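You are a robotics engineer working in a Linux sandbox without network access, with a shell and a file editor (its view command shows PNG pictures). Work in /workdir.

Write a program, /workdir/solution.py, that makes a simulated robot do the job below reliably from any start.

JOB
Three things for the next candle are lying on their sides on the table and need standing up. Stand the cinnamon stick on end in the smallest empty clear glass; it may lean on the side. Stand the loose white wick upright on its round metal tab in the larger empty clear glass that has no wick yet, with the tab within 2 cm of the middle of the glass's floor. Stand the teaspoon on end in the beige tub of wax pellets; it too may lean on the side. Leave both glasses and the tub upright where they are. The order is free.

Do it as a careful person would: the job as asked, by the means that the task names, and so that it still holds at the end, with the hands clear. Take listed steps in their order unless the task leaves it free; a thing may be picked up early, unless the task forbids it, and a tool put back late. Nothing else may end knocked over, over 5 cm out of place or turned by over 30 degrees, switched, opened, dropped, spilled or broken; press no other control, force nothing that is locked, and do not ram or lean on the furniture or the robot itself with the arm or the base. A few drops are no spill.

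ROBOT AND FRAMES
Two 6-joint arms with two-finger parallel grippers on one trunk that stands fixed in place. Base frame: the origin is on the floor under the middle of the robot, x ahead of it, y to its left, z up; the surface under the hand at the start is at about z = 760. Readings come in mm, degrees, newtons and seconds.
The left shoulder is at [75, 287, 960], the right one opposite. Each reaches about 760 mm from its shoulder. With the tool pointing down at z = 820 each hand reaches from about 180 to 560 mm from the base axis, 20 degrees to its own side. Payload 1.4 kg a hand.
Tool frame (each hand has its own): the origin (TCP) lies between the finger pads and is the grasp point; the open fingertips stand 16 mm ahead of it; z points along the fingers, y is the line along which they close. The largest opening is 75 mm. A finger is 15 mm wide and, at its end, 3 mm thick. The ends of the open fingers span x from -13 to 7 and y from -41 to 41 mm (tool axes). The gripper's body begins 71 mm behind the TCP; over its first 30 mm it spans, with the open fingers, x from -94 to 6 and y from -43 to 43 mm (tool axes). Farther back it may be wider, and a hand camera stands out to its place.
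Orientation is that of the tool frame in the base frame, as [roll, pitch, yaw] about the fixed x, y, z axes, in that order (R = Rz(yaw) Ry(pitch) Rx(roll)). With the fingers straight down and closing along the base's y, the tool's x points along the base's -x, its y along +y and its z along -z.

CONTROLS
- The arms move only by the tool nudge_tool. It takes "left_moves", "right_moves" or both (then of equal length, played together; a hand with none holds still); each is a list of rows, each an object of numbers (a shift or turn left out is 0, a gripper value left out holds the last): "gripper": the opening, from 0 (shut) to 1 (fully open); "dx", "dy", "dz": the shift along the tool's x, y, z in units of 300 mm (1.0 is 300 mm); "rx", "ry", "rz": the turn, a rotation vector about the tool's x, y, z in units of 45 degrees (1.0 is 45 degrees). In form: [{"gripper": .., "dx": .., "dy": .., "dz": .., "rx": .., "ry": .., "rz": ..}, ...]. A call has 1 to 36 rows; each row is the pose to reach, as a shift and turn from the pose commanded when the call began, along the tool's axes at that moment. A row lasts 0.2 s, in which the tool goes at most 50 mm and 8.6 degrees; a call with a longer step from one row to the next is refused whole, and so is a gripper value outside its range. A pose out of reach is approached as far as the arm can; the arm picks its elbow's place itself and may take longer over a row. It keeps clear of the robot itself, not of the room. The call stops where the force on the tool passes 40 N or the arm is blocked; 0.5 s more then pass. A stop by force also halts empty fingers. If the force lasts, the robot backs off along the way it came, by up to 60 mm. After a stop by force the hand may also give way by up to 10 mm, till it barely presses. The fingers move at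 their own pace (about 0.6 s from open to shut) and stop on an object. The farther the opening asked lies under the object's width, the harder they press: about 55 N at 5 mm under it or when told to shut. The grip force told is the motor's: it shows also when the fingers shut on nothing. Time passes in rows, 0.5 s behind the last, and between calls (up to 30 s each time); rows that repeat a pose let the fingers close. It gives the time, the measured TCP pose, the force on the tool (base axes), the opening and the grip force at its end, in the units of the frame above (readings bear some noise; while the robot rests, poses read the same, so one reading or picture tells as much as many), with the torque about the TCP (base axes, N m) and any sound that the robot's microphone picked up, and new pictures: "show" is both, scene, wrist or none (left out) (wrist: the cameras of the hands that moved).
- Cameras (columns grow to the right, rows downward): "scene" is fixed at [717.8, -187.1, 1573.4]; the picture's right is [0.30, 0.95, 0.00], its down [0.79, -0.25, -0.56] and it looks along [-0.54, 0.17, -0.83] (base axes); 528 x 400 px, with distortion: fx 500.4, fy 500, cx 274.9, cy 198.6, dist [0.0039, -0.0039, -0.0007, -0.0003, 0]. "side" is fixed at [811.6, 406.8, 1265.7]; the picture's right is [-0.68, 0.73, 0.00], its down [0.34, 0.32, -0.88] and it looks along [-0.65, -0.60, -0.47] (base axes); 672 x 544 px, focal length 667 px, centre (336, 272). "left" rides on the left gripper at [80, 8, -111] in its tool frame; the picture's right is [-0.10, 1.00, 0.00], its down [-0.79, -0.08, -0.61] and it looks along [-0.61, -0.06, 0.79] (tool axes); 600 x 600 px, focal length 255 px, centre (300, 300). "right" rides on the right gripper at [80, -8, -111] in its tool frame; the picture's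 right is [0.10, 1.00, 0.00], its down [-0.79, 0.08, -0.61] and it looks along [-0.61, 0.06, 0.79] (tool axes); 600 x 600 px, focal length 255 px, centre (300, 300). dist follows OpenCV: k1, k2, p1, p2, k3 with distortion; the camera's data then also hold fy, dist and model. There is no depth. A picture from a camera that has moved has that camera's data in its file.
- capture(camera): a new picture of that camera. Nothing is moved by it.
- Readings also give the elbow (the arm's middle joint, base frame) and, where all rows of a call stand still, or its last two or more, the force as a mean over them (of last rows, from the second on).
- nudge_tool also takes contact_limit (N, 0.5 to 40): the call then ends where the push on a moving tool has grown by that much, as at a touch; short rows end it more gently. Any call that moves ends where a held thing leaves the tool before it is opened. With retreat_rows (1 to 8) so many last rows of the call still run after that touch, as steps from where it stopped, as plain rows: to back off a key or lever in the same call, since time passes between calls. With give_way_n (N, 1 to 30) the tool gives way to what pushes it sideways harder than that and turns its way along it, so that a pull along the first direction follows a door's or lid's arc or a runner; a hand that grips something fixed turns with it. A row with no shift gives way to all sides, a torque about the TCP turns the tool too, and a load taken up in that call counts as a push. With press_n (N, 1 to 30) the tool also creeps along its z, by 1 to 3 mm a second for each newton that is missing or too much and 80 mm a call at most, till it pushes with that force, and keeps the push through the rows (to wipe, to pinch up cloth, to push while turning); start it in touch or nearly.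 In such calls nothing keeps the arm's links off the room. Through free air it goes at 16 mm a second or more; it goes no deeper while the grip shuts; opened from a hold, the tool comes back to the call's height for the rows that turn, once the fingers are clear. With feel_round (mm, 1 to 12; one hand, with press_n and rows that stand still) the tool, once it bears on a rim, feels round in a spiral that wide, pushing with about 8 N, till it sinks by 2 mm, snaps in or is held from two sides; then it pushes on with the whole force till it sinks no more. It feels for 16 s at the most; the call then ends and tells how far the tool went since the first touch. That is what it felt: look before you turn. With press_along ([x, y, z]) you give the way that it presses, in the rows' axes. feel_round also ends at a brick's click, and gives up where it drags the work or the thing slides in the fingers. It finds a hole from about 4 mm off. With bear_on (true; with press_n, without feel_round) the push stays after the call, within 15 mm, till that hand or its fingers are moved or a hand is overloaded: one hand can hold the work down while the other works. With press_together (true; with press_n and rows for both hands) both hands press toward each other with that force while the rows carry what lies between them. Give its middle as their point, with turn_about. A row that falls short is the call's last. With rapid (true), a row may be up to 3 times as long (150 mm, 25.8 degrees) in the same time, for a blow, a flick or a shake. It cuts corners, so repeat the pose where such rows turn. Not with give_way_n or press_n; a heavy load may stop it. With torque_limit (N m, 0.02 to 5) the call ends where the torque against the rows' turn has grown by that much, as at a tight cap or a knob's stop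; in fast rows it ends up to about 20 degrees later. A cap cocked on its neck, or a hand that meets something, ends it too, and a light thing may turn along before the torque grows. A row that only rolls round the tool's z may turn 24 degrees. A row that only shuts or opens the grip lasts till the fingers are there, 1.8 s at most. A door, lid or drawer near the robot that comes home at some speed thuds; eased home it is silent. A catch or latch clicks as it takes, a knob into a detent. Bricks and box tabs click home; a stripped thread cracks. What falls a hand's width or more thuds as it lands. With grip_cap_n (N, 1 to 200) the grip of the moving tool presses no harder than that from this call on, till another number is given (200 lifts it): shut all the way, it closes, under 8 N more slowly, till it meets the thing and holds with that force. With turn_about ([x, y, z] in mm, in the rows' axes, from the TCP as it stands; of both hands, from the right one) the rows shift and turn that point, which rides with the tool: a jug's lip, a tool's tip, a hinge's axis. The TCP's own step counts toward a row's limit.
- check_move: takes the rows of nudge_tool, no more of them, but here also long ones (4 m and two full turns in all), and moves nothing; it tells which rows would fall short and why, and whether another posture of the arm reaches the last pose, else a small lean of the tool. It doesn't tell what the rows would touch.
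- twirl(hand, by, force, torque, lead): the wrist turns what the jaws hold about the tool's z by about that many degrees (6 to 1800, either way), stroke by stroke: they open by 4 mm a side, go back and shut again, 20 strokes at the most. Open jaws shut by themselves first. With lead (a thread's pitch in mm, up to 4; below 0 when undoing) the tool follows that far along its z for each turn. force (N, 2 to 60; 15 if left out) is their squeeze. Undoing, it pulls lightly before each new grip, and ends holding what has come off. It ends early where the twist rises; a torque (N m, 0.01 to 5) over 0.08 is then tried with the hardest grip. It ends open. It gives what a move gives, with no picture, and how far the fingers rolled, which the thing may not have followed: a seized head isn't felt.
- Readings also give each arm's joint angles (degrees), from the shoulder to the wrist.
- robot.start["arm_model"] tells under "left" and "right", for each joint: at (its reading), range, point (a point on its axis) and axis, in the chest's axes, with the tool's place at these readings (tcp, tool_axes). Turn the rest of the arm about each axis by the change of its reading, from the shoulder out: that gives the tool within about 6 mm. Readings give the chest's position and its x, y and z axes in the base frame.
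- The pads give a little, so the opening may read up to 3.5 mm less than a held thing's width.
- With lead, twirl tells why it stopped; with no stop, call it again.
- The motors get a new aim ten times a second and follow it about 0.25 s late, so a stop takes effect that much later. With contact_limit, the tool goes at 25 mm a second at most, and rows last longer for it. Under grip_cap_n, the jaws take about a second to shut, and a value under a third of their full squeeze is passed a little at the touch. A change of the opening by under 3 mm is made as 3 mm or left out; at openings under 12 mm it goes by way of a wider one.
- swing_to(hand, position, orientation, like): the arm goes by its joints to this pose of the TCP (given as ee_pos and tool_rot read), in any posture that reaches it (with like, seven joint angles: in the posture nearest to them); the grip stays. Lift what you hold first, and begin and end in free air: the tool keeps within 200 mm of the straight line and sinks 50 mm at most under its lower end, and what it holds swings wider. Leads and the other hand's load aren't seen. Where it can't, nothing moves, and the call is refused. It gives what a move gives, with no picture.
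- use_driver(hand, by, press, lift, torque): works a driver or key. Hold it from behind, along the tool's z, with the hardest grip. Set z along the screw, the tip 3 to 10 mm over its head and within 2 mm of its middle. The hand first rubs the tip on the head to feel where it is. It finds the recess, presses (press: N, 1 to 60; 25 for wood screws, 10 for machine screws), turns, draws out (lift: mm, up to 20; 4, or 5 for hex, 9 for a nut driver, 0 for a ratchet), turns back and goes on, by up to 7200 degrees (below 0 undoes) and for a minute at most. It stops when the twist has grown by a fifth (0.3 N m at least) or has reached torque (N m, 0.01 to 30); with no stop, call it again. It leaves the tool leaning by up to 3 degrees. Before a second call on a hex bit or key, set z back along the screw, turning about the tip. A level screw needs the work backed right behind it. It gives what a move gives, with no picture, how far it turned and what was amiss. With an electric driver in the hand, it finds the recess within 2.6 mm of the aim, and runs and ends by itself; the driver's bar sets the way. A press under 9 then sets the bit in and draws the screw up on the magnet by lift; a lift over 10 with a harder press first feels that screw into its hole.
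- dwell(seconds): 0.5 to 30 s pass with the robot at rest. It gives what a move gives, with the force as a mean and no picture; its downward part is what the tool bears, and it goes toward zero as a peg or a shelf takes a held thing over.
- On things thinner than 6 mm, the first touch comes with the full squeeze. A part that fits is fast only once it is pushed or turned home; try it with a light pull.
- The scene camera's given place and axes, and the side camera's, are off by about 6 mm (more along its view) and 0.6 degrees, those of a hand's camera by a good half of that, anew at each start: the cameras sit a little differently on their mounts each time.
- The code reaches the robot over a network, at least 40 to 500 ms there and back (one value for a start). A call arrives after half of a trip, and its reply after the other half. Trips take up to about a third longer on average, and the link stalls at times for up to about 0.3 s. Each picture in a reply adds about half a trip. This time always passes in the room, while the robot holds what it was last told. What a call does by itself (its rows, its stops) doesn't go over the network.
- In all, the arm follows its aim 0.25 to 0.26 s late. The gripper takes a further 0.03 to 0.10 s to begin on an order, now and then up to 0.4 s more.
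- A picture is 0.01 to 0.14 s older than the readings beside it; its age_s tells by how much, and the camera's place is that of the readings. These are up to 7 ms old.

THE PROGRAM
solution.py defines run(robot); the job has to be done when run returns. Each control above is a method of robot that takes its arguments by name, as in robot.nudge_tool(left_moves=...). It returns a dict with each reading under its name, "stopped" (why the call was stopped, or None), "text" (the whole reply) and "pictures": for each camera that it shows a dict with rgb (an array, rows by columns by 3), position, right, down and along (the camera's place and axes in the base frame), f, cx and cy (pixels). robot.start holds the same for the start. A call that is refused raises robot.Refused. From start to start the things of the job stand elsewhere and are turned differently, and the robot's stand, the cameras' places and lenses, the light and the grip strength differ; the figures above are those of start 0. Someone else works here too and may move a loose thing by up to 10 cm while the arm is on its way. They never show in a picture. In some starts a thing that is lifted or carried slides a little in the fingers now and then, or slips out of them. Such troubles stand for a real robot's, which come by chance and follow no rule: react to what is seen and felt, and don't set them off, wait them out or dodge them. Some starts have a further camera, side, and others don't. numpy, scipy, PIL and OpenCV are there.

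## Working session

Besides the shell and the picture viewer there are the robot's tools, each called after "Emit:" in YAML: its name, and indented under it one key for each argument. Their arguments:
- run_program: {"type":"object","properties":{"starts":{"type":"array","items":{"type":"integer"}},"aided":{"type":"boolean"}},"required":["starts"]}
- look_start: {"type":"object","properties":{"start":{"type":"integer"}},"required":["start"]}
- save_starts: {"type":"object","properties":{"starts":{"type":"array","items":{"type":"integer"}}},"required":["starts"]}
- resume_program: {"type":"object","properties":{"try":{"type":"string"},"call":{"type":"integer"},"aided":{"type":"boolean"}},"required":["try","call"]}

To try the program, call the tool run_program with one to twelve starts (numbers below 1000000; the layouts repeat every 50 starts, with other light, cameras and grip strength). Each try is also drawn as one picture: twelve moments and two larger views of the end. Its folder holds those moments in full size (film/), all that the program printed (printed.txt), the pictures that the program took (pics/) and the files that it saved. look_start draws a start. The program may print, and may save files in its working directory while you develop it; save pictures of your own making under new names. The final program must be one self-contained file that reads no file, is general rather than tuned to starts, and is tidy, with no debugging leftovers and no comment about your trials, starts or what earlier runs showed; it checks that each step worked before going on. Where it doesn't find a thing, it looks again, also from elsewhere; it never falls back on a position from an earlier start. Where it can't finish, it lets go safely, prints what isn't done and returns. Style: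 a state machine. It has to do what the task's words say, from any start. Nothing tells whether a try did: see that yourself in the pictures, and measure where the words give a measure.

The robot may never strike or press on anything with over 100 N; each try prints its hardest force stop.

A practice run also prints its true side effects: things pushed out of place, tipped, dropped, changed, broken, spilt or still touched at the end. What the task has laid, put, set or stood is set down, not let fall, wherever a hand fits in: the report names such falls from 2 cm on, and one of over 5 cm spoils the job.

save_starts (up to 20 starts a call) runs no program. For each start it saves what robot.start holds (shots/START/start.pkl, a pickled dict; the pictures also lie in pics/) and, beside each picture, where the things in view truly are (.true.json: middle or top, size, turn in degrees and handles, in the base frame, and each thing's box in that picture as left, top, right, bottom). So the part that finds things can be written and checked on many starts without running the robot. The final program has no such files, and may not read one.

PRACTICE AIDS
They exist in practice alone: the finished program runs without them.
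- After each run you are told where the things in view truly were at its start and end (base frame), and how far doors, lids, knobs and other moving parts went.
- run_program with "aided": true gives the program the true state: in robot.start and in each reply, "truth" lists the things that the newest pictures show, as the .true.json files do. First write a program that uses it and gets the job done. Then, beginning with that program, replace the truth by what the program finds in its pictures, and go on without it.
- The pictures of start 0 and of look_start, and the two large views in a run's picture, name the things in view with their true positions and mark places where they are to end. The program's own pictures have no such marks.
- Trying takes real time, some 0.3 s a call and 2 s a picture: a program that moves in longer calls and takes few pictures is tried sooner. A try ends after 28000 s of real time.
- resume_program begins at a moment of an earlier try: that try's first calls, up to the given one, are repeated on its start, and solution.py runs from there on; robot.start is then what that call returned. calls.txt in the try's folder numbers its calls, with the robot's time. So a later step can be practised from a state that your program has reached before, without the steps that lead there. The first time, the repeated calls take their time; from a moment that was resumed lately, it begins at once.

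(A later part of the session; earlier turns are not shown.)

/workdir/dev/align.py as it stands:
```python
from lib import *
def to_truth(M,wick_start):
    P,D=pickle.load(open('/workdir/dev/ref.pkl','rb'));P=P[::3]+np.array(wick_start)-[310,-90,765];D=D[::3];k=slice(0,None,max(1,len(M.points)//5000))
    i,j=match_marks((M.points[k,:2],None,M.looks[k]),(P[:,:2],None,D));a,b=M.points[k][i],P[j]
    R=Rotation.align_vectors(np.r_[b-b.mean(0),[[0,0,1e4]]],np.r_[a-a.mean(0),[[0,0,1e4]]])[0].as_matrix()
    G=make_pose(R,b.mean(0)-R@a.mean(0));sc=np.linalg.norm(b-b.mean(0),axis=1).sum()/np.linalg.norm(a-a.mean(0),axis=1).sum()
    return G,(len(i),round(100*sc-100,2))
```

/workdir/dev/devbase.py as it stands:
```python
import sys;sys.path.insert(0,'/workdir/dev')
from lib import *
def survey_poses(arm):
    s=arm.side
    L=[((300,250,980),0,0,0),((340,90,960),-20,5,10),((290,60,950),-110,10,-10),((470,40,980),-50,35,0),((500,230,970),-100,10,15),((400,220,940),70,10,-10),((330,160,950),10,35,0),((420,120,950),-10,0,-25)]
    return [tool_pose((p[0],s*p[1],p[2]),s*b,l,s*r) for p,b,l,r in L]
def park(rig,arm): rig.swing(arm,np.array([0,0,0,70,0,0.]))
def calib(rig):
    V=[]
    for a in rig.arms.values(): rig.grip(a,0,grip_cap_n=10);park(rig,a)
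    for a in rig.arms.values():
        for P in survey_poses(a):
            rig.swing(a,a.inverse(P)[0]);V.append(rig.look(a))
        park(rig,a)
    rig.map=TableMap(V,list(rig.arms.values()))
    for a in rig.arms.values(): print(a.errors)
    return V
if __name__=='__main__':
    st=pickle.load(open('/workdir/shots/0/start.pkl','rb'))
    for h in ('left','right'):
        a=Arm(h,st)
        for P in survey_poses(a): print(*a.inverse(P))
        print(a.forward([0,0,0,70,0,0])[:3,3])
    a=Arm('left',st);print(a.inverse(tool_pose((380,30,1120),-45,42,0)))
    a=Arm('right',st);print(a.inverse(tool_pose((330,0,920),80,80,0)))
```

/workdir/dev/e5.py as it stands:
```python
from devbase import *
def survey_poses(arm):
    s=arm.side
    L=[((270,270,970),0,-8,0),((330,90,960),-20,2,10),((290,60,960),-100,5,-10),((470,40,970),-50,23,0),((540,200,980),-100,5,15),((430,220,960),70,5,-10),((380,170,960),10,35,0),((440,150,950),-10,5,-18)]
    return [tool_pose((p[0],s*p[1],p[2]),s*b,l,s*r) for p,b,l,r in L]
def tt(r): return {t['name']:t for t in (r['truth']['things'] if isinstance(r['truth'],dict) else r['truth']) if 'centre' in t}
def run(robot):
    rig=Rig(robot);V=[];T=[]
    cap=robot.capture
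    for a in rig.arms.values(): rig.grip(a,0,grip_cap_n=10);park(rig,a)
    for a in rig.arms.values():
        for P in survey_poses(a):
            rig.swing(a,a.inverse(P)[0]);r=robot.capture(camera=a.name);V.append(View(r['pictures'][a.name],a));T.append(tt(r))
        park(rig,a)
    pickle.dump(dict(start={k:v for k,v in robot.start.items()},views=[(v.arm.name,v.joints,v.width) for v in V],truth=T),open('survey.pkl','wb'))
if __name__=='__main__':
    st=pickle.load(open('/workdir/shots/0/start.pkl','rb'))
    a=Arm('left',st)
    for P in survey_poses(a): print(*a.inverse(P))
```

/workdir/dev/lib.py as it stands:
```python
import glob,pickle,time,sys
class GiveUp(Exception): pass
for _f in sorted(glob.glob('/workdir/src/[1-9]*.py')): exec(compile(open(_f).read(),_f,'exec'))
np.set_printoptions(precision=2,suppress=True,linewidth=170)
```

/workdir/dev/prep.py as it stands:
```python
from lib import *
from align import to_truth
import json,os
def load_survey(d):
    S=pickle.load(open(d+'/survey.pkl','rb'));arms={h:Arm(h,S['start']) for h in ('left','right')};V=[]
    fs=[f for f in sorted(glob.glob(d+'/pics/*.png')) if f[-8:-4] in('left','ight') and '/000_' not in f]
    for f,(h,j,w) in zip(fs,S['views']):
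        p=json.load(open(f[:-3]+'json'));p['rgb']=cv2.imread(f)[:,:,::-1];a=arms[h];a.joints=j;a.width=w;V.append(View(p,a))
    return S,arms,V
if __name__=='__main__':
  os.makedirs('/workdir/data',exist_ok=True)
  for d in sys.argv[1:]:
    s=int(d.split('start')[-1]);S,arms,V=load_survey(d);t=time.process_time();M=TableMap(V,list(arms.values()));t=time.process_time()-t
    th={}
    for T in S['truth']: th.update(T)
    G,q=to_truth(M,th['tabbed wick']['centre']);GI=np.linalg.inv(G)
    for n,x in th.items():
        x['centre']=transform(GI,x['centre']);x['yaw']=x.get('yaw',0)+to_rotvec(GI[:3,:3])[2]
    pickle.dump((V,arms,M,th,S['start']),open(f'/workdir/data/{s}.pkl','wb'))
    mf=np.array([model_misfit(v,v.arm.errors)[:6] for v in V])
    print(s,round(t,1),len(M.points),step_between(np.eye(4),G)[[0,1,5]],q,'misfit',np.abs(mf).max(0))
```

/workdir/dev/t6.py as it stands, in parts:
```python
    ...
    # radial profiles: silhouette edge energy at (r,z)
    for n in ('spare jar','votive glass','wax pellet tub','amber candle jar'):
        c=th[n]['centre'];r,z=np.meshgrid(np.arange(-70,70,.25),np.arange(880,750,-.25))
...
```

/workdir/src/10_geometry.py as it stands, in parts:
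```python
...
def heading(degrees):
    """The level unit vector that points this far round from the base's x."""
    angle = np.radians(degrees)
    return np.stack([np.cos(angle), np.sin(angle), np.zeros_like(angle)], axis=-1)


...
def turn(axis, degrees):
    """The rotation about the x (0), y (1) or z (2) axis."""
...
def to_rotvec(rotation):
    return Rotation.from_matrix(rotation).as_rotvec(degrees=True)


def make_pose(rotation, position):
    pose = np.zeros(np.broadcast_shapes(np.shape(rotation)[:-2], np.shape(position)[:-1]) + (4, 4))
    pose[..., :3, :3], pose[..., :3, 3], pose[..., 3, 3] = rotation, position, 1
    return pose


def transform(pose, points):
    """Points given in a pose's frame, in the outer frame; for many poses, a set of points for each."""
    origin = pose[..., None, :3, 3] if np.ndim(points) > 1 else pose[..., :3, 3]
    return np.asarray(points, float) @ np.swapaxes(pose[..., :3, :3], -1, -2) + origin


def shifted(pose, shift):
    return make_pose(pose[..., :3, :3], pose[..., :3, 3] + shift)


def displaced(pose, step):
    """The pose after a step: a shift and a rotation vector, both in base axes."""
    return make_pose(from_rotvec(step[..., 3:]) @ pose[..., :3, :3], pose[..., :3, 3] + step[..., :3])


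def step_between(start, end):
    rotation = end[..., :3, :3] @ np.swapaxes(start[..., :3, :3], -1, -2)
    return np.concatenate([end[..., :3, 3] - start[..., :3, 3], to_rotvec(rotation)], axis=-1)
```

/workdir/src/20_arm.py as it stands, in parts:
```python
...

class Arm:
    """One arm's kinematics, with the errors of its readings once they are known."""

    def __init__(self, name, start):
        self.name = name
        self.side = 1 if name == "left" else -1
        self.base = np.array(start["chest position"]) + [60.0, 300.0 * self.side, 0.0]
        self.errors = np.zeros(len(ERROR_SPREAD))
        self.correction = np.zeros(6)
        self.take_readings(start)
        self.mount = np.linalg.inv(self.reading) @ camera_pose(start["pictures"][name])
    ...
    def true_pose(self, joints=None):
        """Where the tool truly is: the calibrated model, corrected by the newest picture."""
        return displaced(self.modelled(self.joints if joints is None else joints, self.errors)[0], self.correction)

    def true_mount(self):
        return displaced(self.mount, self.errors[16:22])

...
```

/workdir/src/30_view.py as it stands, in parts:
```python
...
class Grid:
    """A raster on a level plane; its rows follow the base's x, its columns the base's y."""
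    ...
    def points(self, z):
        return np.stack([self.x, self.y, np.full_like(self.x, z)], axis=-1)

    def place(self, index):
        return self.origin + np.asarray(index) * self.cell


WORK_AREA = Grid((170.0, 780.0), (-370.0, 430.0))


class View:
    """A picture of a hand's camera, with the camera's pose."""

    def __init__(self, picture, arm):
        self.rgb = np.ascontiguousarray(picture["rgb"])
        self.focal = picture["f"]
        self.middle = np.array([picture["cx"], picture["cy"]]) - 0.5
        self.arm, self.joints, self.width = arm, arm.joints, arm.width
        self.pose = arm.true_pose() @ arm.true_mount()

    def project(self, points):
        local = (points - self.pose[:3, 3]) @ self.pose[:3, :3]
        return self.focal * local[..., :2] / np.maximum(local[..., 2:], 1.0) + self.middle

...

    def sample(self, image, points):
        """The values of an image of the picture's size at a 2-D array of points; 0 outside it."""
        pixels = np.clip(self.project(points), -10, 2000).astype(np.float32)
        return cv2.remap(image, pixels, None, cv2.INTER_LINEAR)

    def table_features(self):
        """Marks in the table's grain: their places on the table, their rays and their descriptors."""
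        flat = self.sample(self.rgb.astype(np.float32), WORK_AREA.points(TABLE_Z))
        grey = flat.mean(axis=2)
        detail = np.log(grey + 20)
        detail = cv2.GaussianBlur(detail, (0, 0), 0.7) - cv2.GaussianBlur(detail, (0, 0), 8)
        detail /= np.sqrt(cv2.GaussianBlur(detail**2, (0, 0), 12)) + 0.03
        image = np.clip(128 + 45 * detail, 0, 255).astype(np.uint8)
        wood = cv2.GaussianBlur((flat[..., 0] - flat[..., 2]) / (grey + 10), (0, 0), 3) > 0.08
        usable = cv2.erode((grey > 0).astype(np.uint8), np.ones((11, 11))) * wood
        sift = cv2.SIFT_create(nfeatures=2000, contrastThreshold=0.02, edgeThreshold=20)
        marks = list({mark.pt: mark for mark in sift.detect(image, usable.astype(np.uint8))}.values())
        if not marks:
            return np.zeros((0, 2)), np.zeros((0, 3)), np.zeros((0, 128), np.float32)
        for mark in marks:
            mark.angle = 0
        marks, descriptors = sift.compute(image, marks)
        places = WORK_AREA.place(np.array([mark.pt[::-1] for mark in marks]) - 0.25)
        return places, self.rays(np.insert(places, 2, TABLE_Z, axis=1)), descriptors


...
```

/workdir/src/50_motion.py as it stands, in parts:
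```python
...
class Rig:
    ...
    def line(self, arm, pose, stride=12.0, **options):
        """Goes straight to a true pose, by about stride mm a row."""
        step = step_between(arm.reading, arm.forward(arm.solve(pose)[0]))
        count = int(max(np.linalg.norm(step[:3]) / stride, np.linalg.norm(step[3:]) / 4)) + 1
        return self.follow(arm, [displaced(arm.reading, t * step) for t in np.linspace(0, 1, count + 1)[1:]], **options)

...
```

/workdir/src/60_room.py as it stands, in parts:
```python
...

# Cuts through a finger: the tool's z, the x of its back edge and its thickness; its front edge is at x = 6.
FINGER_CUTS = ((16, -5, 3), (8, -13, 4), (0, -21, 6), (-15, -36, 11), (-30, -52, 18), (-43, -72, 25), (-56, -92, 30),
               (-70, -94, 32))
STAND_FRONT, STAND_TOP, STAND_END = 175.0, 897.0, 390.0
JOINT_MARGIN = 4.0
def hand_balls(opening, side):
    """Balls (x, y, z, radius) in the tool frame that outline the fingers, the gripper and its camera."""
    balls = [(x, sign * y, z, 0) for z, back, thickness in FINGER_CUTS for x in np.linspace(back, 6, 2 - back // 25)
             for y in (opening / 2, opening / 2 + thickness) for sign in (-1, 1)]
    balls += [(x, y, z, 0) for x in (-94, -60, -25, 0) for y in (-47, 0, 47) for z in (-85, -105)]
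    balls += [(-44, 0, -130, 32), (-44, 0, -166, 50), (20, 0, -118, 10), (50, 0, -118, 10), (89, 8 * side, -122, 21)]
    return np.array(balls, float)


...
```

View /tmp/m.png

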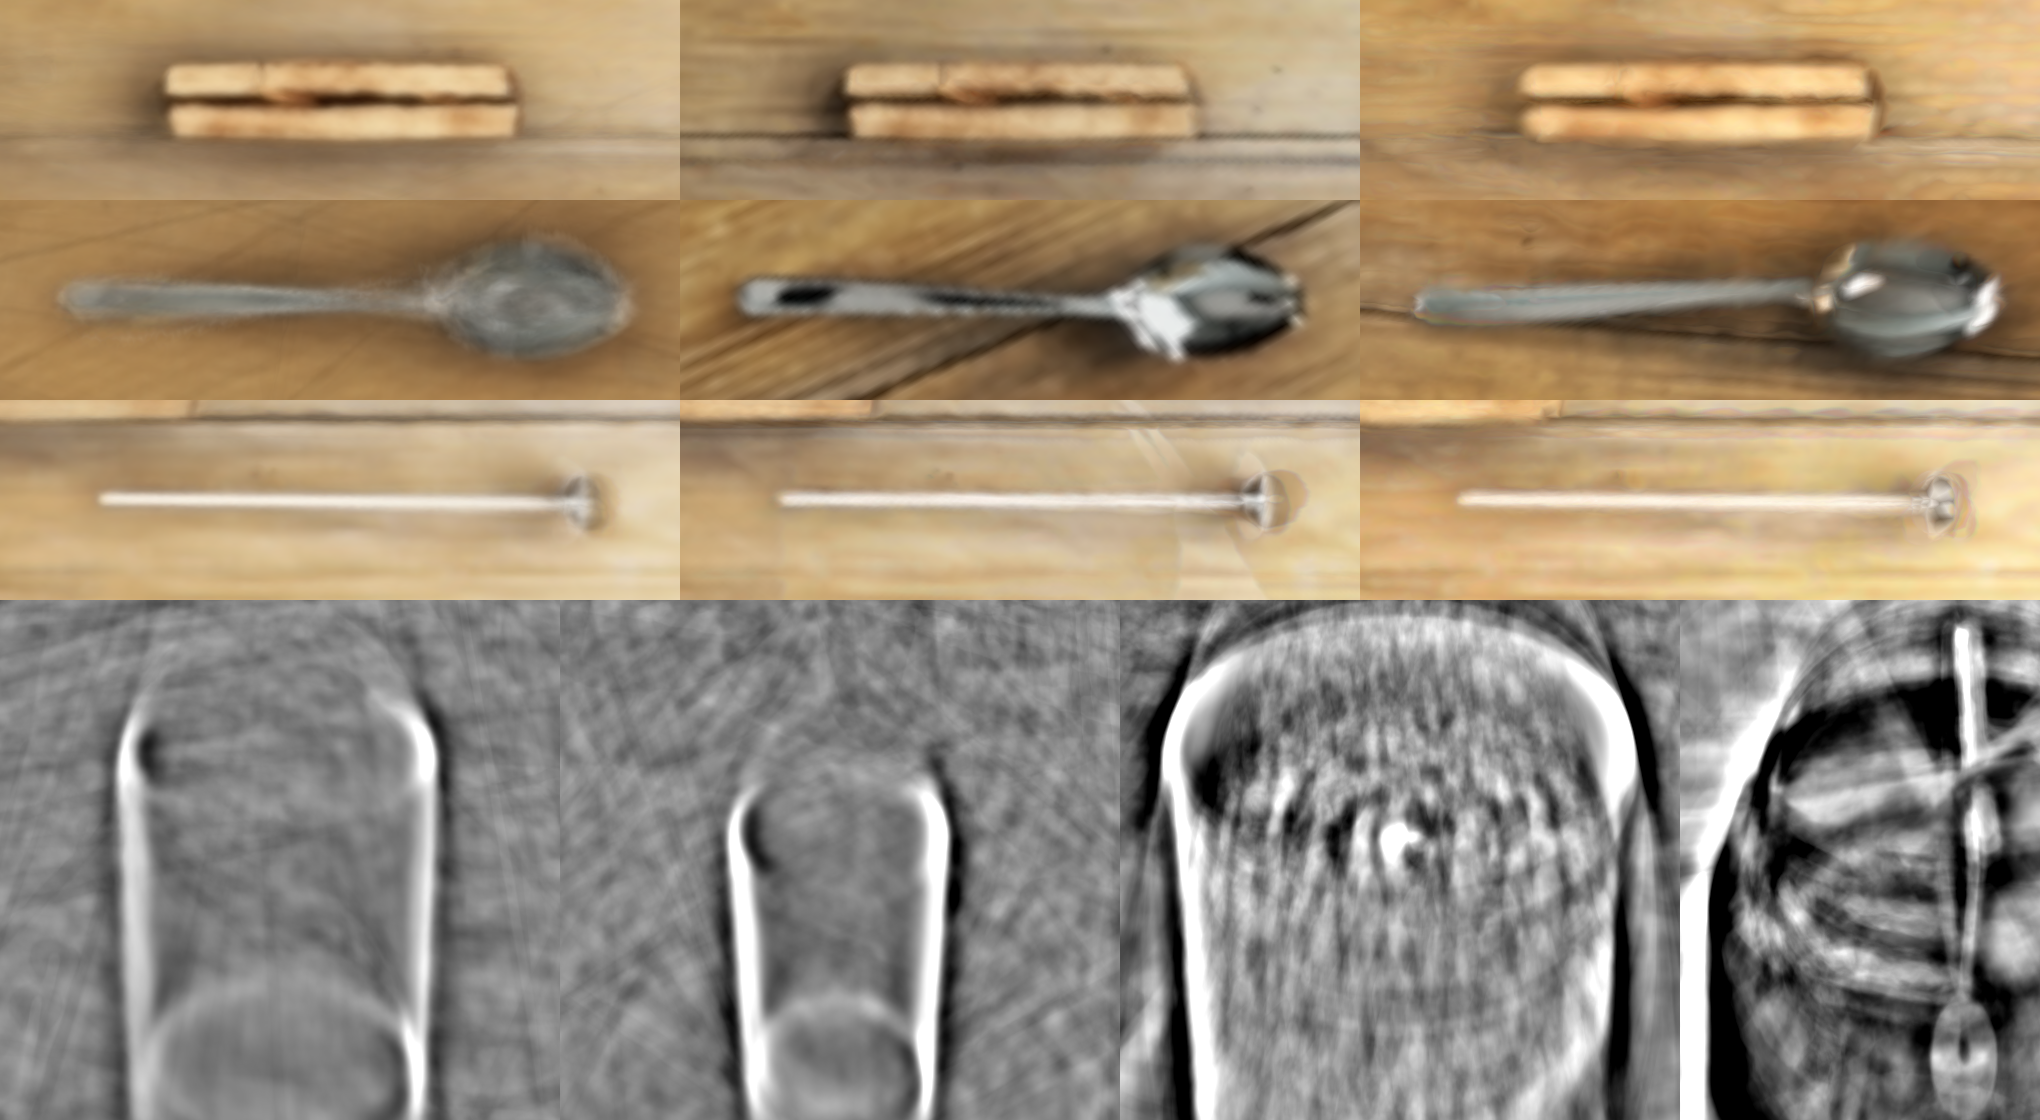

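```bash
cd /workdir
cat > dev/t7.py <<'E'
from lib import *
m=np.ones((600,600),np.float32);cv2.fillPoly(m,[np.array([[300,255],[200,400],[150,450],[130,600],[470,600],[450,450],[400,400]])],0)
G=Grid((170.,780.),(-370.,430.),1.5)
def feats(v):
    r,g,b=np.moveaxis(cv2.GaussianBlur(v.rgb.astype(np.float32),(0,0),.7),2,0)
    return [np.log(b+20),(b-r)/(r+b+40)*2.5]
rows=[]
for s in (12,19):
    V,arms,M,th,st=pickle.load(open(f'/workdir/data/{s}.pkl','rb'));row=[]
    for z,k in ((842,0),(842,1),(822,0),(822,1)):
        P=G.points(z);A=0;W=0
        for v in V:
            f=feats(v)[k];f=np.clip(f-cv2.GaussianBlur(f,(0,0),4),-.1,.1)
            w=(v.sample(m,P)>.99)*(300/np.linalg.norm(P-v.pose[:3,3],axis=2))**2
            A=A+w*v.sample(f,P);W=W+w
        row.append(np.clip(128+2000*A/(W+.5),0,255)[::-1,::-1][:,130:])
    rows.append(np.hstack(row))
cv2.imwrite('/tmp/m.png',np.vstack(rows).astype(np.uint8))
E
rm /tmp/m.png; python3 -W ignore dev/t7.py
```

```text
(no output)
```

View /tmp/m.png

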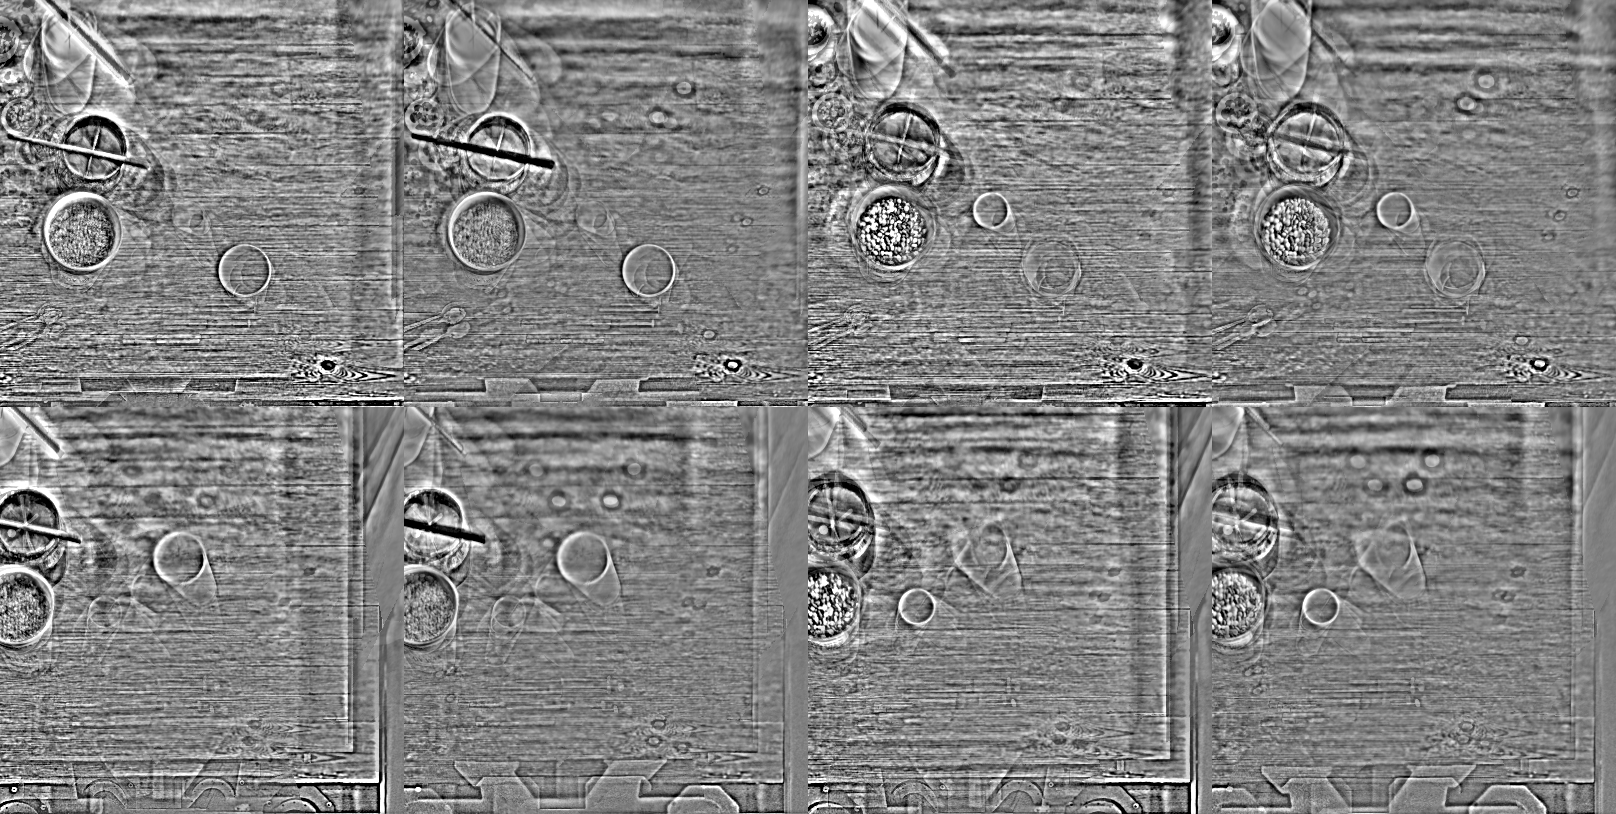

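```bash
cd /workdir; python3 - <<'E'
import re
s=open('src/30_view.py').read()
s=s.replace('''class View:
    """A picture of a hand's camera, with the camera's pose."""
''','''def paleness(red, blue):
    """High for white, steel and glass, low for wood, whatever the light."""
    return (blue - red) / (blue + red + 40)


def brightness(red, blue):
    return np.log(red + 20)


class View:
    """A picture of a hand's camera, with the camera's pose."""
''')
s=s.replace('''    def sample(self, image, points):
        """The values of an image of the picture's size at a 2-D array of points; 0 outside it."""
        pixels = np.clip(self.project(points), -10, 2000).astype(np.float32)
        return cv2.remap(image, pixels, None, cv2.INTER_LINEAR)
''','''    def sample(self, image, points, outside=np.nan):
        """The values of an image of the picture's size at a 2-D array of points."""
        pixels = np.clip(self.project(points), -10, 2000).astype(np.float32)
        return cv2.remap(image, pixels, None, cv2.INTER_LINEAR, borderValue=outside)

    def cue(self, measure):
        """The picture as one measure of its colours; NaN where the hand's own fingers hide the room."""
        if measure not in self.cues:
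            smooth = cv2.GaussianBlur(self.rgb.astype(np.float32), (0, 0), 0.7)
            image = measure(smooth[..., 0], smooth[..., 2])
            tool = self.pose @ np.linalg.inv(self.arm.true_mount())
            for sign in (-1, 1):
                corners = self.project(transform(tool, finger_corners(self.width) * [1, sign, 1]))
                cv2.fillConvexPoly(image, cv2.convexHull(corners.astype(np.int32)), np.nan)
            image[BODY_ROW:] = np.nan
            self.cues[measure] = image
        return self.cues[measure]

    def nearness(self, points):
        """How much the picture counts at these points: the nearer, the more."""
        return 300.0**2 / (((points - self.pose[:3, 3])**2).sum(axis=-1) + 150.0**2)
''')
s=s.replace("WORK_AREA.points(TABLE_Z))\n        grey","WORK_AREA.points(TABLE_Z), 0)\n        grey")
s=s.replace("        self.pose = arm.true_pose() @ arm.true_mount()\n","        self.pose = arm.true_pose() @ arm.true_mount()\n        self.cues = {}\n")
s=s.replace("WORK_AREA = Grid((170.0, 780.0), (-370.0, 430.0))\n","WORK_AREA = Grid((170.0, 780.0), (-370.0, 430.0))\nBODY_ROW = 400\n")
open('src/30_view.py','w').write(s)
s=open('src/60_room.py').read()
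a=s.index('# Cuts through');b=s.index('STAND_FRONT,')
cuts=s[a:b];s=s[:a]+s[b:]
s=s.replace('''    balls = [(x, sign * y, z, 0) for z, back, thickness in FINGER_CUTS for x in np.linspace(back, 6, 2 - back // 25)
             for y in (opening / 2, opening / 2 + thickness) for sign in (-1, 1)]
''','''    balls = [(x, sign * y, z, 0) for x, y, z in finger_corners(opening) for sign in (-1, 1)]
''')
open('src/60_room.py','w').write(s)
s=open('src/20_arm.py').read()
s=s.replace('''

class Arm:''','\n'.join(['']+cuts.strip().split('\n'))+'''


def finger_corners(opening):
    """Points in the tool frame that outline the finger on the side of +y."""
    return np.array([(x, y, z) for z, back, thickness in FINGER_CUTS for x in np.linspace(back, 6, 2 - back // 25)
                     for y in (opening / 2, opening / 2 + thickness)])


class Arm:''')
open('src/20_arm.py','w').write(s)
E
cat > src/45_things.py <<'E'

# ---------------------------------------------------------------- finding things

class Thing:
    """Something known by its shape: pairs of probes at which a cue is higher on the thing than beside it.

    Its x axis runs toward the end that it stands on. A probe is a point (x, y, z) of its frame and a
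    step aside from there, across the line of sight, which leads to the outline of a round part.
    """

    def __init__(self, name, cue, contrast, probes, rest):
        self.name, self.cue, self.contrast, self.rest = name, cue, contrast, rest
        self.probes = np.array(probes, float).swapaxes(0, 1).reshape(-1, 4)
        self.pose = None

    def resting(self, x, y, yaw):
        """Its pose as it lies or stands on the table."""
        return make_pose(turn(2, yaw), [x, y, TABLE_Z]) @ self.rest

    def likeness(self, poses, views):
        """For each pose, how well the pictures show the thing there, from -1 to 1."""
        total, weight = 0.0, 0.1
        for view in views:
            aside = np.cross(view.pose[:3, 3] - poses[:, :3, 3], poses[:, :3, 0])
            distance = np.linalg.norm(aside, axis=1, keepdims=True)
            aside *= np.copysign(1, (aside * poses[:, :3, 1]).sum(axis=1, keepdims=True))
            slope = self.probes[:, 3] / np.sqrt(np.maximum(distance**2 - self.probes[:, 3]**2, 1))
            points = transform(poses, self.probes[:, :3]) + slope[..., None] * aside[:, None]
            on, beside = np.split(view.sample(view.cue(self.cue), points), 2, axis=1)
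            votes = np.tanh((on - beside) / self.contrast)
            nearness = view.nearness(poses[:, :3, 3])
            total += nearness * np.nan_to_num(votes).mean(axis=1)
            weight += nearness * np.sqrt(np.isfinite(votes).mean(axis=1))
        return total / weight

    def refine(self, pose, views, spread, rounds=7, tries=80):
        """The pose near the given one that fits the pictures best, and its likeness."""
        generator, spread = np.random.default_rng(0), np.array(spread, float)
        for _ in range(rounds):
            steps = generator.normal(size=(tries, 6)) * spread
            steps[0] = 0
            best = steps[np.argsort(-self.likeness(displaced(pose, steps), views))[:6]]
            pose, spread = displaced(pose, best[:3].mean(axis=0)), np.maximum(best.std(axis=0), 0.6 * spread)
        return pose, float(self.likeness(pose[None], views)[0])

    def find_resting(self, views, area=WORK_AREA):
        """Its likeliest poses on the table within an area, the best first, each with its likeness."""
        height, yaws = self.sweep
        cue, weight = 0.0, 0.1
        for view in views:
            flat = view.sample(view.cue(self.cue), area.points(TABLE_Z + height))
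            nearness = (view.nearness(area.points(TABLE_Z + height)) * np.isfinite(flat)).astype(np.float32)
            flat = np.nan_to_num(flat) * nearness
            around = cv2.GaussianBlur(flat, (0, 0), 15) / (cv2.GaussianBlur(nearness, (0, 0), 15) + 1e-4)
            cue, weight = cue + flat - around * nearness, weight + nearness
        padded = np.pad(cv2.GaussianBlur(cue / weight / self.contrast, (0, 0), 0.8), 90)
        phases = [[np.ascontiguousarray(padded[i::2, j::2]) for j in (0, 1)] for i in (0, 1)]
        rows, columns = area.x[::2, ::2].shape
        scores = np.zeros((len(yaws), rows, columns), np.float32)
        for score, yaw in zip(scores, yaws):
            points = transform(self.resting(90, 90, yaw), self.probes[:, :3] + self.probes[:, 3:] * [0, 1, 0])
            pairs = np.stack(np.split(points, 2), axis=1)
            pairs = pairs[np.abs(pairs[:, 0, 2] - TABLE_Z - height) < 8, :, :2].round().astype(int)
            for pair in pairs:
                on, beside = (phases[i % 2][j % 2][i // 2:i // 2 + rows, j // 2:j // 2 + columns] for i, j in pair)
                score += np.clip(on - beside, -1, 1)
        found, best = [], scores.max(axis=0)
        for _ in range(4):
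            i, j = np.unravel_index(best.argmax(), best.shape)
            cv2.circle(best, (int(j), int(i)), 12, -np.inf, -1)
            pose = self.resting(*area.place((2 * i, 2 * j)), yaws[scores[:, i, j].argmax()])
            found += [self.refine(each, views, [2, 2, 0, 0, 0, 1.5 * (len(yaws) > 1)]) for each in self.readings_of(pose)]
        return sorted(found, key=lambda each: -each[1])


class Vessel(Thing):
    """A round open container, told by its rim, its foot and its two sides."""

    def __init__(self, name, contrast, rim_radius, foot_radius, height, floor):
        self.radius, self.top, self.floor = rim_radius, TABLE_Z + height, TABLE_Z + floor
        probes = []
        for y, z, _ in heading(np.arange(0, 360, 12.0)):
            def ring(level, radius):
                return -level, radius * y, radius * z, 0
            probes += [(ring(height - 1, rim_radius - 1.2), ring(height - 1, rim_radius + step)) for step in (2.5, -5.5)]
            probes += [(ring(2, foot_radius - 2), ring(2, foot_radius + 3))]
        for level, radius in zip(np.linspace(6, height - 10, 12), np.linspace(foot_radius, rim_radius, 12)):
            probes += [((-level, 0, 0, sign * (radius - 2)), (-level, 0, 0, sign * (radius + 3))) for sign in (-1, 1)]
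        super().__init__(name, paleness, contrast, probes, make_pose(turn(1, 90), [0, 0, 0]))
        self.sweep = height - 1, [0]

    def readings_of(self, pose):
        return [pose]


class Rod(Thing):
    """A long thing that is to be stood on end in a vessel."""

    def __init__(self, name, cue, contrast, probes, height, slope, length):
        super().__init__(name, cue, contrast, probes, make_pose(turn(1, -slope), [0, 0, height]))
        self.sweep = height + 1, np.arange(0, 360, 3.0)
        self.length = length

    def readings_of(self, pose):
        return [pose, displaced(pose, np.array([0, 0, 0, 0, 0, 180.0]))]


def wick_probes():
    probes = [((x, 0, 0, 0), (x, 0, 0, side)) for x in np.linspace(-58, 50, 16) for side in (-3.5, 3.5)]
    probes += [((-58.5 + step, 0, 0, 0), (-62.5 - step, 0, 0, 0)) for step in (0, 1, 3, 6)]
    probes += [((58 - step, 0, 0, 0), (66 + step, 0, 0, 0)) for step in (0, 2, 5)]
    return probes + [((59, 0, 0, side), (59, 0, 0, 2 * side + np.sign(side))) for side in (-5.5, -4, 4, 5.5)]


def stick_probes():
    probes = []
    for sign in (-1, 1):
        for x in np.linspace(-38, 38, 9):
            probes += [((x, 5 * sign, 2, 0), (x, 0, 2, 0)), ((x, 5 * sign, 0, 2 * sign), (x, 5 * sign, 0, 6.5 * sign))]
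        probes += [((40 * sign, y, 0, 0), (45 * sign, y, 0, 0)) for y in (-6, -4, 4, 6)]
    return probes


def spoon_probes():
    probes = [((x, 0, z, 0), (x, 0, z, side)) for side in (-7.5, 7.5)
              for x, z in zip(np.linspace(-65, 15, 10), (-5, -4, -3, -2, 0, 1, 3, 4, 4, 3))]
    probes += [((47 + 20 * x, 11.5 * y, 1, 0), (47 + 27 * x, 18 * y, 1, 0)) for x, y, _ in heading(np.linspace(-150, 150, 15))]
    return probes + [((-67 + step, 0, -5, 0), (-73 - step, 0, -5, 0)) for step in (0, 1, 3)]
E
cat > dev/t8.py <<'E'
from lib import *
def make():
    return {'spare jar':Vessel('jar',.03,39,36.5,82,7),'votive glass':Vessel('v',.03,27,22.5,62,7),'wax pellet tub':Vessel('t',.06,57,50,88,4),
     'tabbed wick':Rod('w',paleness,.06,wick_probes(),4.2,2.8,120),'cinnamon stick':Rod('s',brightness,.25,stick_probes(),4.5,0,84),'teaspoon':Rod('p',paleness,.12,spoon_probes(),7,0,140)}
def data(s):
    D=pickle.load(open(f'/workdir/data/{s}.pkl','rb'))
    for v in D[0]: v.cues={}
    return D
def err(T,p,t):
    e=p[:2,3]-t['centre'][:2];y=(np.degrees(np.arctan2(p[1,0],p[0,0]))-t['yaw']+180)%360-180
    if isinstance(T,Vessel): return np.r_[e,0]
    d=heading(t['yaw'])[:2]
    return np.array([e@d,e@[-d[1],d[0]],y])
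if __name__=='__main__':
  for s in range(10,22):
    V,arms,M,th,st=data(s);txt=f'{s}';t0=time.process_time()
    for n,T in make().items():
        F=T.find_resting(V);p,sc=F[0];e=err(T,p,th[n]);fl=max([x[1] for x in F if np.linalg.norm(x[0][:2,3]-p[:2,3])>20]+[0]);rv=F[1][1]
        txt+=f' |{e[0]:4.1f} {e[1]:4.1f} '+(f'{e[2]:4.1f} ' if isinstance(T,Rod) else '')+f'{sc:.2f}/{fl:.2f}'+(f'/{rv:.2f}' if n=='tabbed wick' else '')
    print(txt,round(time.process_time()-t0))
E
python3 dev/t8.py
```

```text
10 | 1.8 -1.3 0.43/0.08 | 1.0 -1.4 0.48/0.17 | 1.0 -1.3 0.36/0.05 |-0.5  0.3  0.4 0.76/0.58/0.67 |-0.8  0.7 -0.2 0.79/0.24 | 2.9  0.3 -0.7 0.81/0.39 16
11 | 2.0 -1.8 0.43/0.13 | 1.6 -1.4 0.46/0.15 | 0.8 -1.0 0.45/0.06 | 3.8 -0.4  0.4 0.81/0.57/0.72 |-1.6 -0.4 -0.0 0.82/0.55 | 1.6 -0.1  0.5 0.78/0.45 14
12 | 0.9 -1.6 0.36/0.23 | 1.2 -1.2 0.43/0.22 | 0.7 -1.2 0.40/0.11 | 0.9 -0.2  0.3 0.71/0.44/0.62 |-0.6 -0.1 -0.2 0.75/0.50 |-3.2  0.4 -0.1 0.75/0.42 17
13 | 1.9 -2.4 0.45/0.11 | 1.5 -1.5 0.49/0.15 | 0.9 -1.1 0.38/0.06 | 0.3 -0.1  0.4 0.76/0.56/0.69 |-1.2 -0.0 -179.8 0.84/0.58 |-2.9  0.1  0.6 0.83/0.45 16
14 | 1.4 -1.8 0.41/0.09 | 1.5 -1.2 0.46/0.15 | 1.1 -1.3 0.38/0.08 | 0.0  0.2  0.3 0.74/0.49/0.67 |-0.8  0.3 -0.1 0.80/0.43 |-1.7 -0.5 -1.0 0.82/0.41 16
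15 | 1.6 -2.3 0.43/0.10 | 1.4 -1.2 0.51/0.17 | 1.2 -1.3 0.42/0.05 | 3.6  0.2  0.3 0.81/0.55/0.71 |-1.4  0.5 180.0 0.80/0.50 | 2.2  0.6  1.5 0.83/0.44 17
16 | 2.1 -1.5 0.43/0.10 | 1.2 -1.3 0.54/0.17 | 1.2 -1.4 0.38/0.03 | 0.2  0.1  0.3 0.76/0.53/0.69 |-0.8  0.2 -179.9 0.81/0.31 | 1.5  0.2  1.2 0.83/0.55 17
17 | 1.9 -1.2 0.44/0.09 | 1.8 -1.0 0.43/0.15 | 0.9 -0.9 0.38/0.06 | 1.6  0.4  0.4 0.79/0.56/0.69 |-1.0  0.7 -179.8 0.81/0.51 | 1.3  0.3 -1.4 0.82/0.38 18
18 | 1.8 -1.2 0.43/0.09 | 1.6 -1.1 0.49/0.15 | 1.0 -1.2 0.40/0.09 | 0.5  0.2  0.4 0.76/0.53/0.68 |-0.2 -0.5 -179.6 0.70/0.46 |-1.9  0.3  1.4 0.78/0.42 13
19 | 1.3 -1.3 0.44/0.16 | 1.1 -1.0 0.54/0.14 | 1.1 -1.6 0.44/0.06 | 3.6  0.3  0.3 0.81/0.55/0.70 |-1.4  0.3  0.2 0.82/0.52 | 1.2 -0.1 -1.2 0.77/0.43 12
20 | 2.1 -2.1 0.43/0.11 | 1.9 -1.4 0.44/0.13 | 1.2 -1.4 0.40/0.06 | 2.9  0.2  0.2 0.83/0.50/0.70 |-1.4  0.5  0.4 0.80/0.43 | 2.1  0.0  0.5 0.82/0.47 16
21 | 1.9 -1.5 0.40/0.11 | 1.3 -1.1 0.47/0.16 | 0.7 -1.5 0.33/0.08 | 0.6  0.5  0.3 0.72/0.48/0.62 |-0.0 -1.3  1.0 0.80/0.55 |-1.4 -0.2 -1.1 0.83/0.41 17
```

```bash
cd /workdir; cat > dev/t9.py <<'E'
from t8 import *
R={}
for s in range(10,22):
    V,arms,M,th,st=data(s)
    for n,T in make().items():
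        t=th[n];p=T.resting(*t['centre'][:2],t['yaw'])
        if isinstance(T,Vessel):
            q,sc=T.refine(p,V,[1.5,1.5,1.5,0,0,0],10,120);R.setdefault(n,[]).append(np.r_[step_between(p,q)[:3],sc])
        else:
            q,sc=T.refine(p,V,[1.5,1.5,1.5,1,1,1],12,120);e=np.linalg.inv(p)@q;R.setdefault(n,[]).append(np.r_[e[:3,3],to_rotvec(e[:3,:3]),sc])
            if s in (11,12) and n!='cinnamon stick': print(n,T.likeness(shifted(p,np.arange(-6,7.)[:,None]*p[:3,0]),V))
for n in R: print(n,np.mean(R[n],0),np.std(R[n],0))
E
python3 dev/t9.py
cat > dev/t10.py <<'E'
from t8 import *
def clutter(views):
    area=Grid((170.,780.),(-370.,430.),2.);P=area.points(TABLE_Z);D=[];K=[]
    B=lambda a,s:cv2.GaussianBlur(a,(0,0),s)
    for v in views:
        f=v.sample(v.cue(brightness),P);k=np.isfinite(f).astype(np.float32);f=np.nan_to_num(f)
        d=k*(B(f,.6)/(B(k,.6)+1e-4)-B(f,2.5)/(B(k,2.5)+1e-4));d/=np.sqrt(B(d*d,2.5))+.004
        D.append(d*v.nearness(P).astype(np.float32));K.append(k)
    S=sum(D);seen=[]
    for d,k in zip(D,K):
        o=S-d;c=B(d*o,3)/np.sqrt(B(d*d,3)*B(o*o,3)+1e-6);seen.append(np.where(k>0,c,np.nan))
    return area,seen
out=[]
for s in (12,17):
    V,arms,M,th,st=data(s);area,seen=clutter(V)
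    out.append(np.hstack([np.nan_to_num(np.clip(128+127*seen[i],0,255))[::-1,::-1] for i in (1,3,7,9,12)]))
cv2.imwrite('/tmp/m.png',np.vstack(out).astype(np.uint8))
E
rm /tmp/m.png; python3 dev/t10.py
```

```text
tabbed wick [0.66 0.69 0.72 0.75 0.78 0.79 0.78 0.78 0.79 0.8  0.81 0.8  0.78]
teaspoon [0.6  0.64 0.68 0.71 0.74 0.76 0.77 0.78 0.78 0.77 0.75 0.73 0.71]
tabbed wick [0.59 0.61 0.63 0.65 0.67 0.69 0.7  0.71 0.71 0.7  0.68 0.66 0.64]
teaspoon [0.71 0.73 0.74 0.75 0.74 0.74 0.72 0.71 0.68 0.65 0.61 0.59 0.57]
spare jar [ 0.9  -1.61  1.29  0.44] [0.31 0.33 0.3  0.02]
votive glass [ 0.96 -1.26  1.07  0.49] [0.18 0.18 0.23 0.04]
wax pellet tub [ 0.38 -1.3   1.21  0.41] [0.17 0.26 0.14 0.03]
tabbed wick [ 2.62 -0.05  1.92  0.38 -0.99  0.2   0.8 ] [0.29 0.15 0.18 0.44 0.29 0.17 0.04]
cinnamon stick [-0.2   0.14  2.73 -0.23 -0.18  0.32  0.84] [0.37 0.51 0.29 0.66 0.24 0.27 0.03]
teaspoon [-0.16  0.15  0.53 -0.02 -1.21  0.01  0.81] [1.87 0.33 0.53 1.42 0.37 0.87 0.03]
```

View /tmp/m.png

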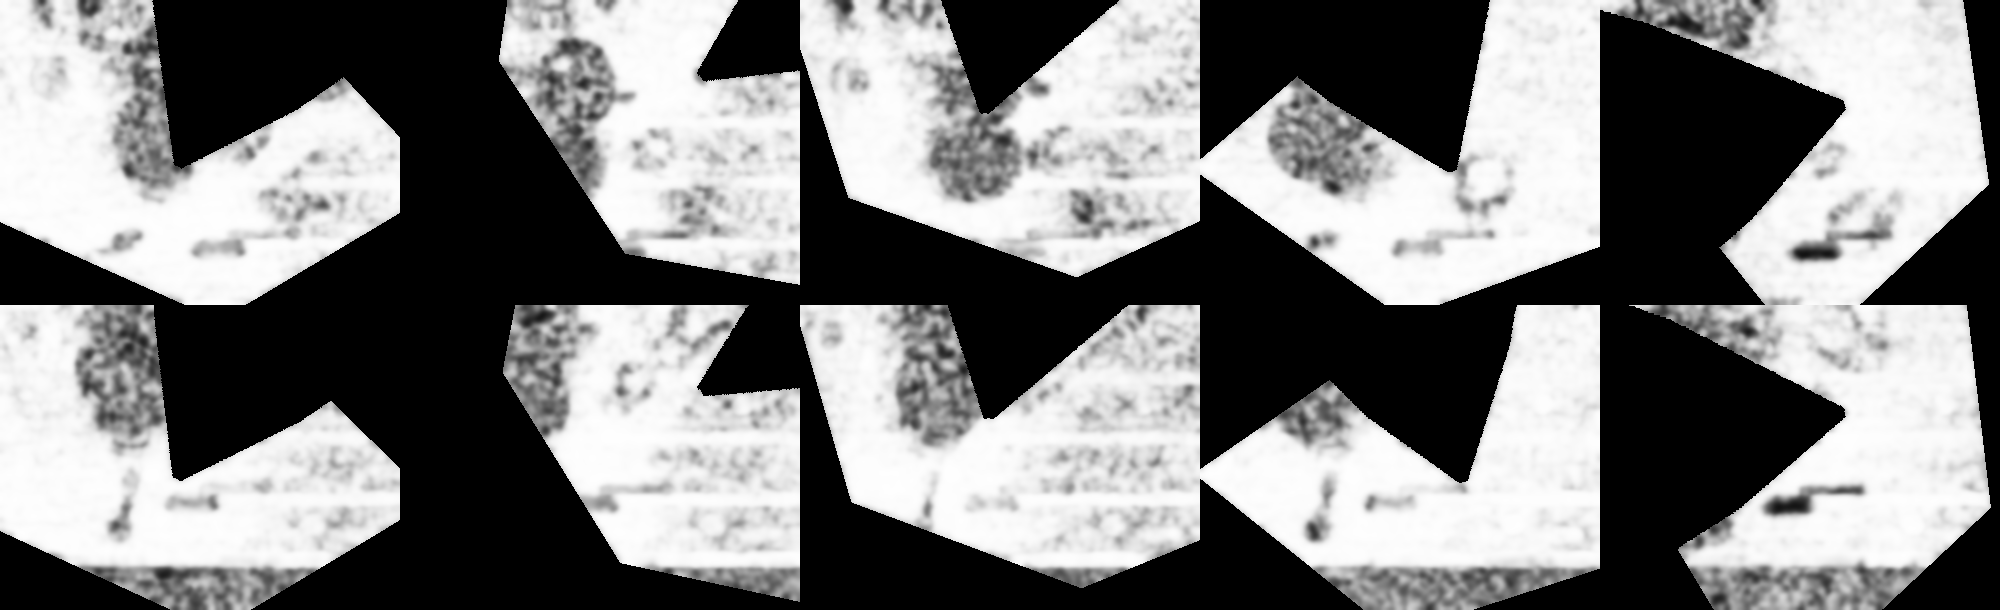

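```bash
cd /workdir; cat > src/55_clutter.py <<'E'

# ---------------------------------------------------------------- what else stands on the table

def blurred(image, sigma):
    return cv2.GaussianBlur(image, (0, 0), sigma)


class Clutter:
    """The space through which the pictures do not show the table's grain, and where the table is bare."""

    AREA = Grid((170.0, 780.0), (-370.0, 430.0), 2.0)
    SPACE = Grid((170.0, 780.0), (-370.0, 430.0), 5.0)
    LEVELS = np.arange(TABLE_Z, TABLE_Z + 220, 5.0)

    def __init__(self, views, known):
        clear = self.table_in_sight(views)
        self.bare = ndimage.binary_opening((clear > 0.75).sum(axis=0) > 0.4 * np.isfinite(clear).sum(axis=0), iterations=4)
        table = np.zeros(self.bare.shape, np.uint8)
        cv2.fillConvexPoly(table, cv2.convexHull(cv2.findNonZero(self.bare.astype(np.uint8))), 1)
        solid = np.zeros((len(self.LEVELS),) + self.SPACE.x.shape, bool)
        for layer, z in zip(solid[3:25], self.LEVELS[3:25]):
            votes = []
            for view, sight in zip(views, clear):
                eye = view.pose[:3, 3]
                hits = eye + (self.SPACE.points(z) - eye) * (eye[2] - TABLE_Z) / (eye[2] - z)
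                cells = self.AREA.index(hits)[..., ::-1].astype(np.float32)
                votes.append(cv2.remap(np.where(table, sight, np.nan), cells, None, cv2.INTER_NEAREST, borderValue=np.nan))
            blocked, free = (np.array(votes) < 0.6).sum(axis=0), (np.array(votes) > 0.8).sum(axis=0)
            layer[:] = blocked > 2 + 6 * free
        for x, y, radius, _ in known:
            solid &= np.hypot(self.SPACE.x - x, self.SPACE.y - y) > radius + 12
        self.solid = solid
        self.field = ndimage.distance_transform_edt(~solid, sampling=5.0) - 2.5 if solid.any() else np.full(solid.shape, 200.0)

    def table_in_sight(self, views):
        """For each view and spot on the table, how well the view's detail agrees there with the other views'."""
        points, details, shown = self.AREA.points(TABLE_Z), [], []
        for view in views:
            flat = view.sample(view.cue(brightness), points)
            mask, flat = np.isfinite(flat).astype(np.float32), np.nan_to_num(flat)
            fine, coarse = (blurred(flat, sigma) / (blurred(mask, sigma) + 1e-4) for sigma in (0.6, 2.5))
            detail = mask * (fine - coarse)
            details.append(detail / (np.sqrt(blurred(detail**2, 2.5)) + 0.004) * view.nearness(points).astype(np.float32))
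            shown.append(mask > 0)
        agreement = [blurred(own * rest, 3) / np.sqrt(blurred(own**2, 3) * blurred(rest**2, 3) + 1e-6)
                     for own, rest in zip(details, sum(details) - np.array(details))]
        return np.where(np.array(shown) & (np.sum(shown, axis=0) > 2), agreement, np.nan).astype(np.float32)

    def gaps(self, points):
        index = np.concatenate([(points[..., 2:] - TABLE_Z) / 5.0, self.SPACE.index(points)], axis=-1)
        return ndimage.map_coordinates(self.field, np.moveaxis(index, -1, 0), order=1, mode="nearest")

    def is_bare(self, points):
        return ndimage.map_coordinates(self.bare, np.moveaxis(self.AREA.index(points), -1, 0), order=0)
E
python3 - <<'E'
s=open('/workdir/src/30_view.py').read()
s=s.replace('''        return self.origin + np.asarray(index) * self.cell
''','''        return self.origin + np.asarray(index) * self.cell

    def index(self, points):
        return (points[..., :2] - self.origin) / self.cell
''')
open('/workdir/src/30_view.py','w').write(s)
E
cat > dev/t10.py <<'E'
from t8 import *
out=[]
for s in range(10,22):
    V,arms,M,th,st=data(s);t=time.process_time()
    C=Clutter(V,[(*th[n]['centre'][:2],r,0) for n,r in (('spare jar',39),('votive glass',27),('wax pellet tub',57))]);t=time.process_time()-t
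    H=(C.solid*(C.LEVELS-760)[:,None,None]).max(0);im=cv2.applyColorMap((H*2).astype(np.uint8),cv2.COLORMAP_JET);im[H==0]=0
    im=cv2.resize(im,(400,305),interpolation=0);im[(im.sum(2)==0)&C.bare]=90
    for n,r in (('spare jar',39),('votive glass',27),('wax pellet tub',57),('amber candle jar',55)): cv2.circle(im,tuple(C.AREA.index(th[n]['centre'])[::-1].astype(int).tolist()),r//2,(255,255,255),1)
    c=th['rosewood chopstick'];cv2.line(im,*[tuple(C.AREA.index(c['centre']+k*heading(c['yaw']))[::-1].astype(int).tolist()) for k in (-107,107)],(255,0,255),1)
    out.append(im[::-1,::-1])
print(t);cv2.imwrite('/tmp/m.png',np.vstack([np.hstack(out[i:i+4]) for i in (0,4,8)]))
E
rm /tmp/m.png; python3 dev/t10.py
```

```text
0.9061957319999987
```

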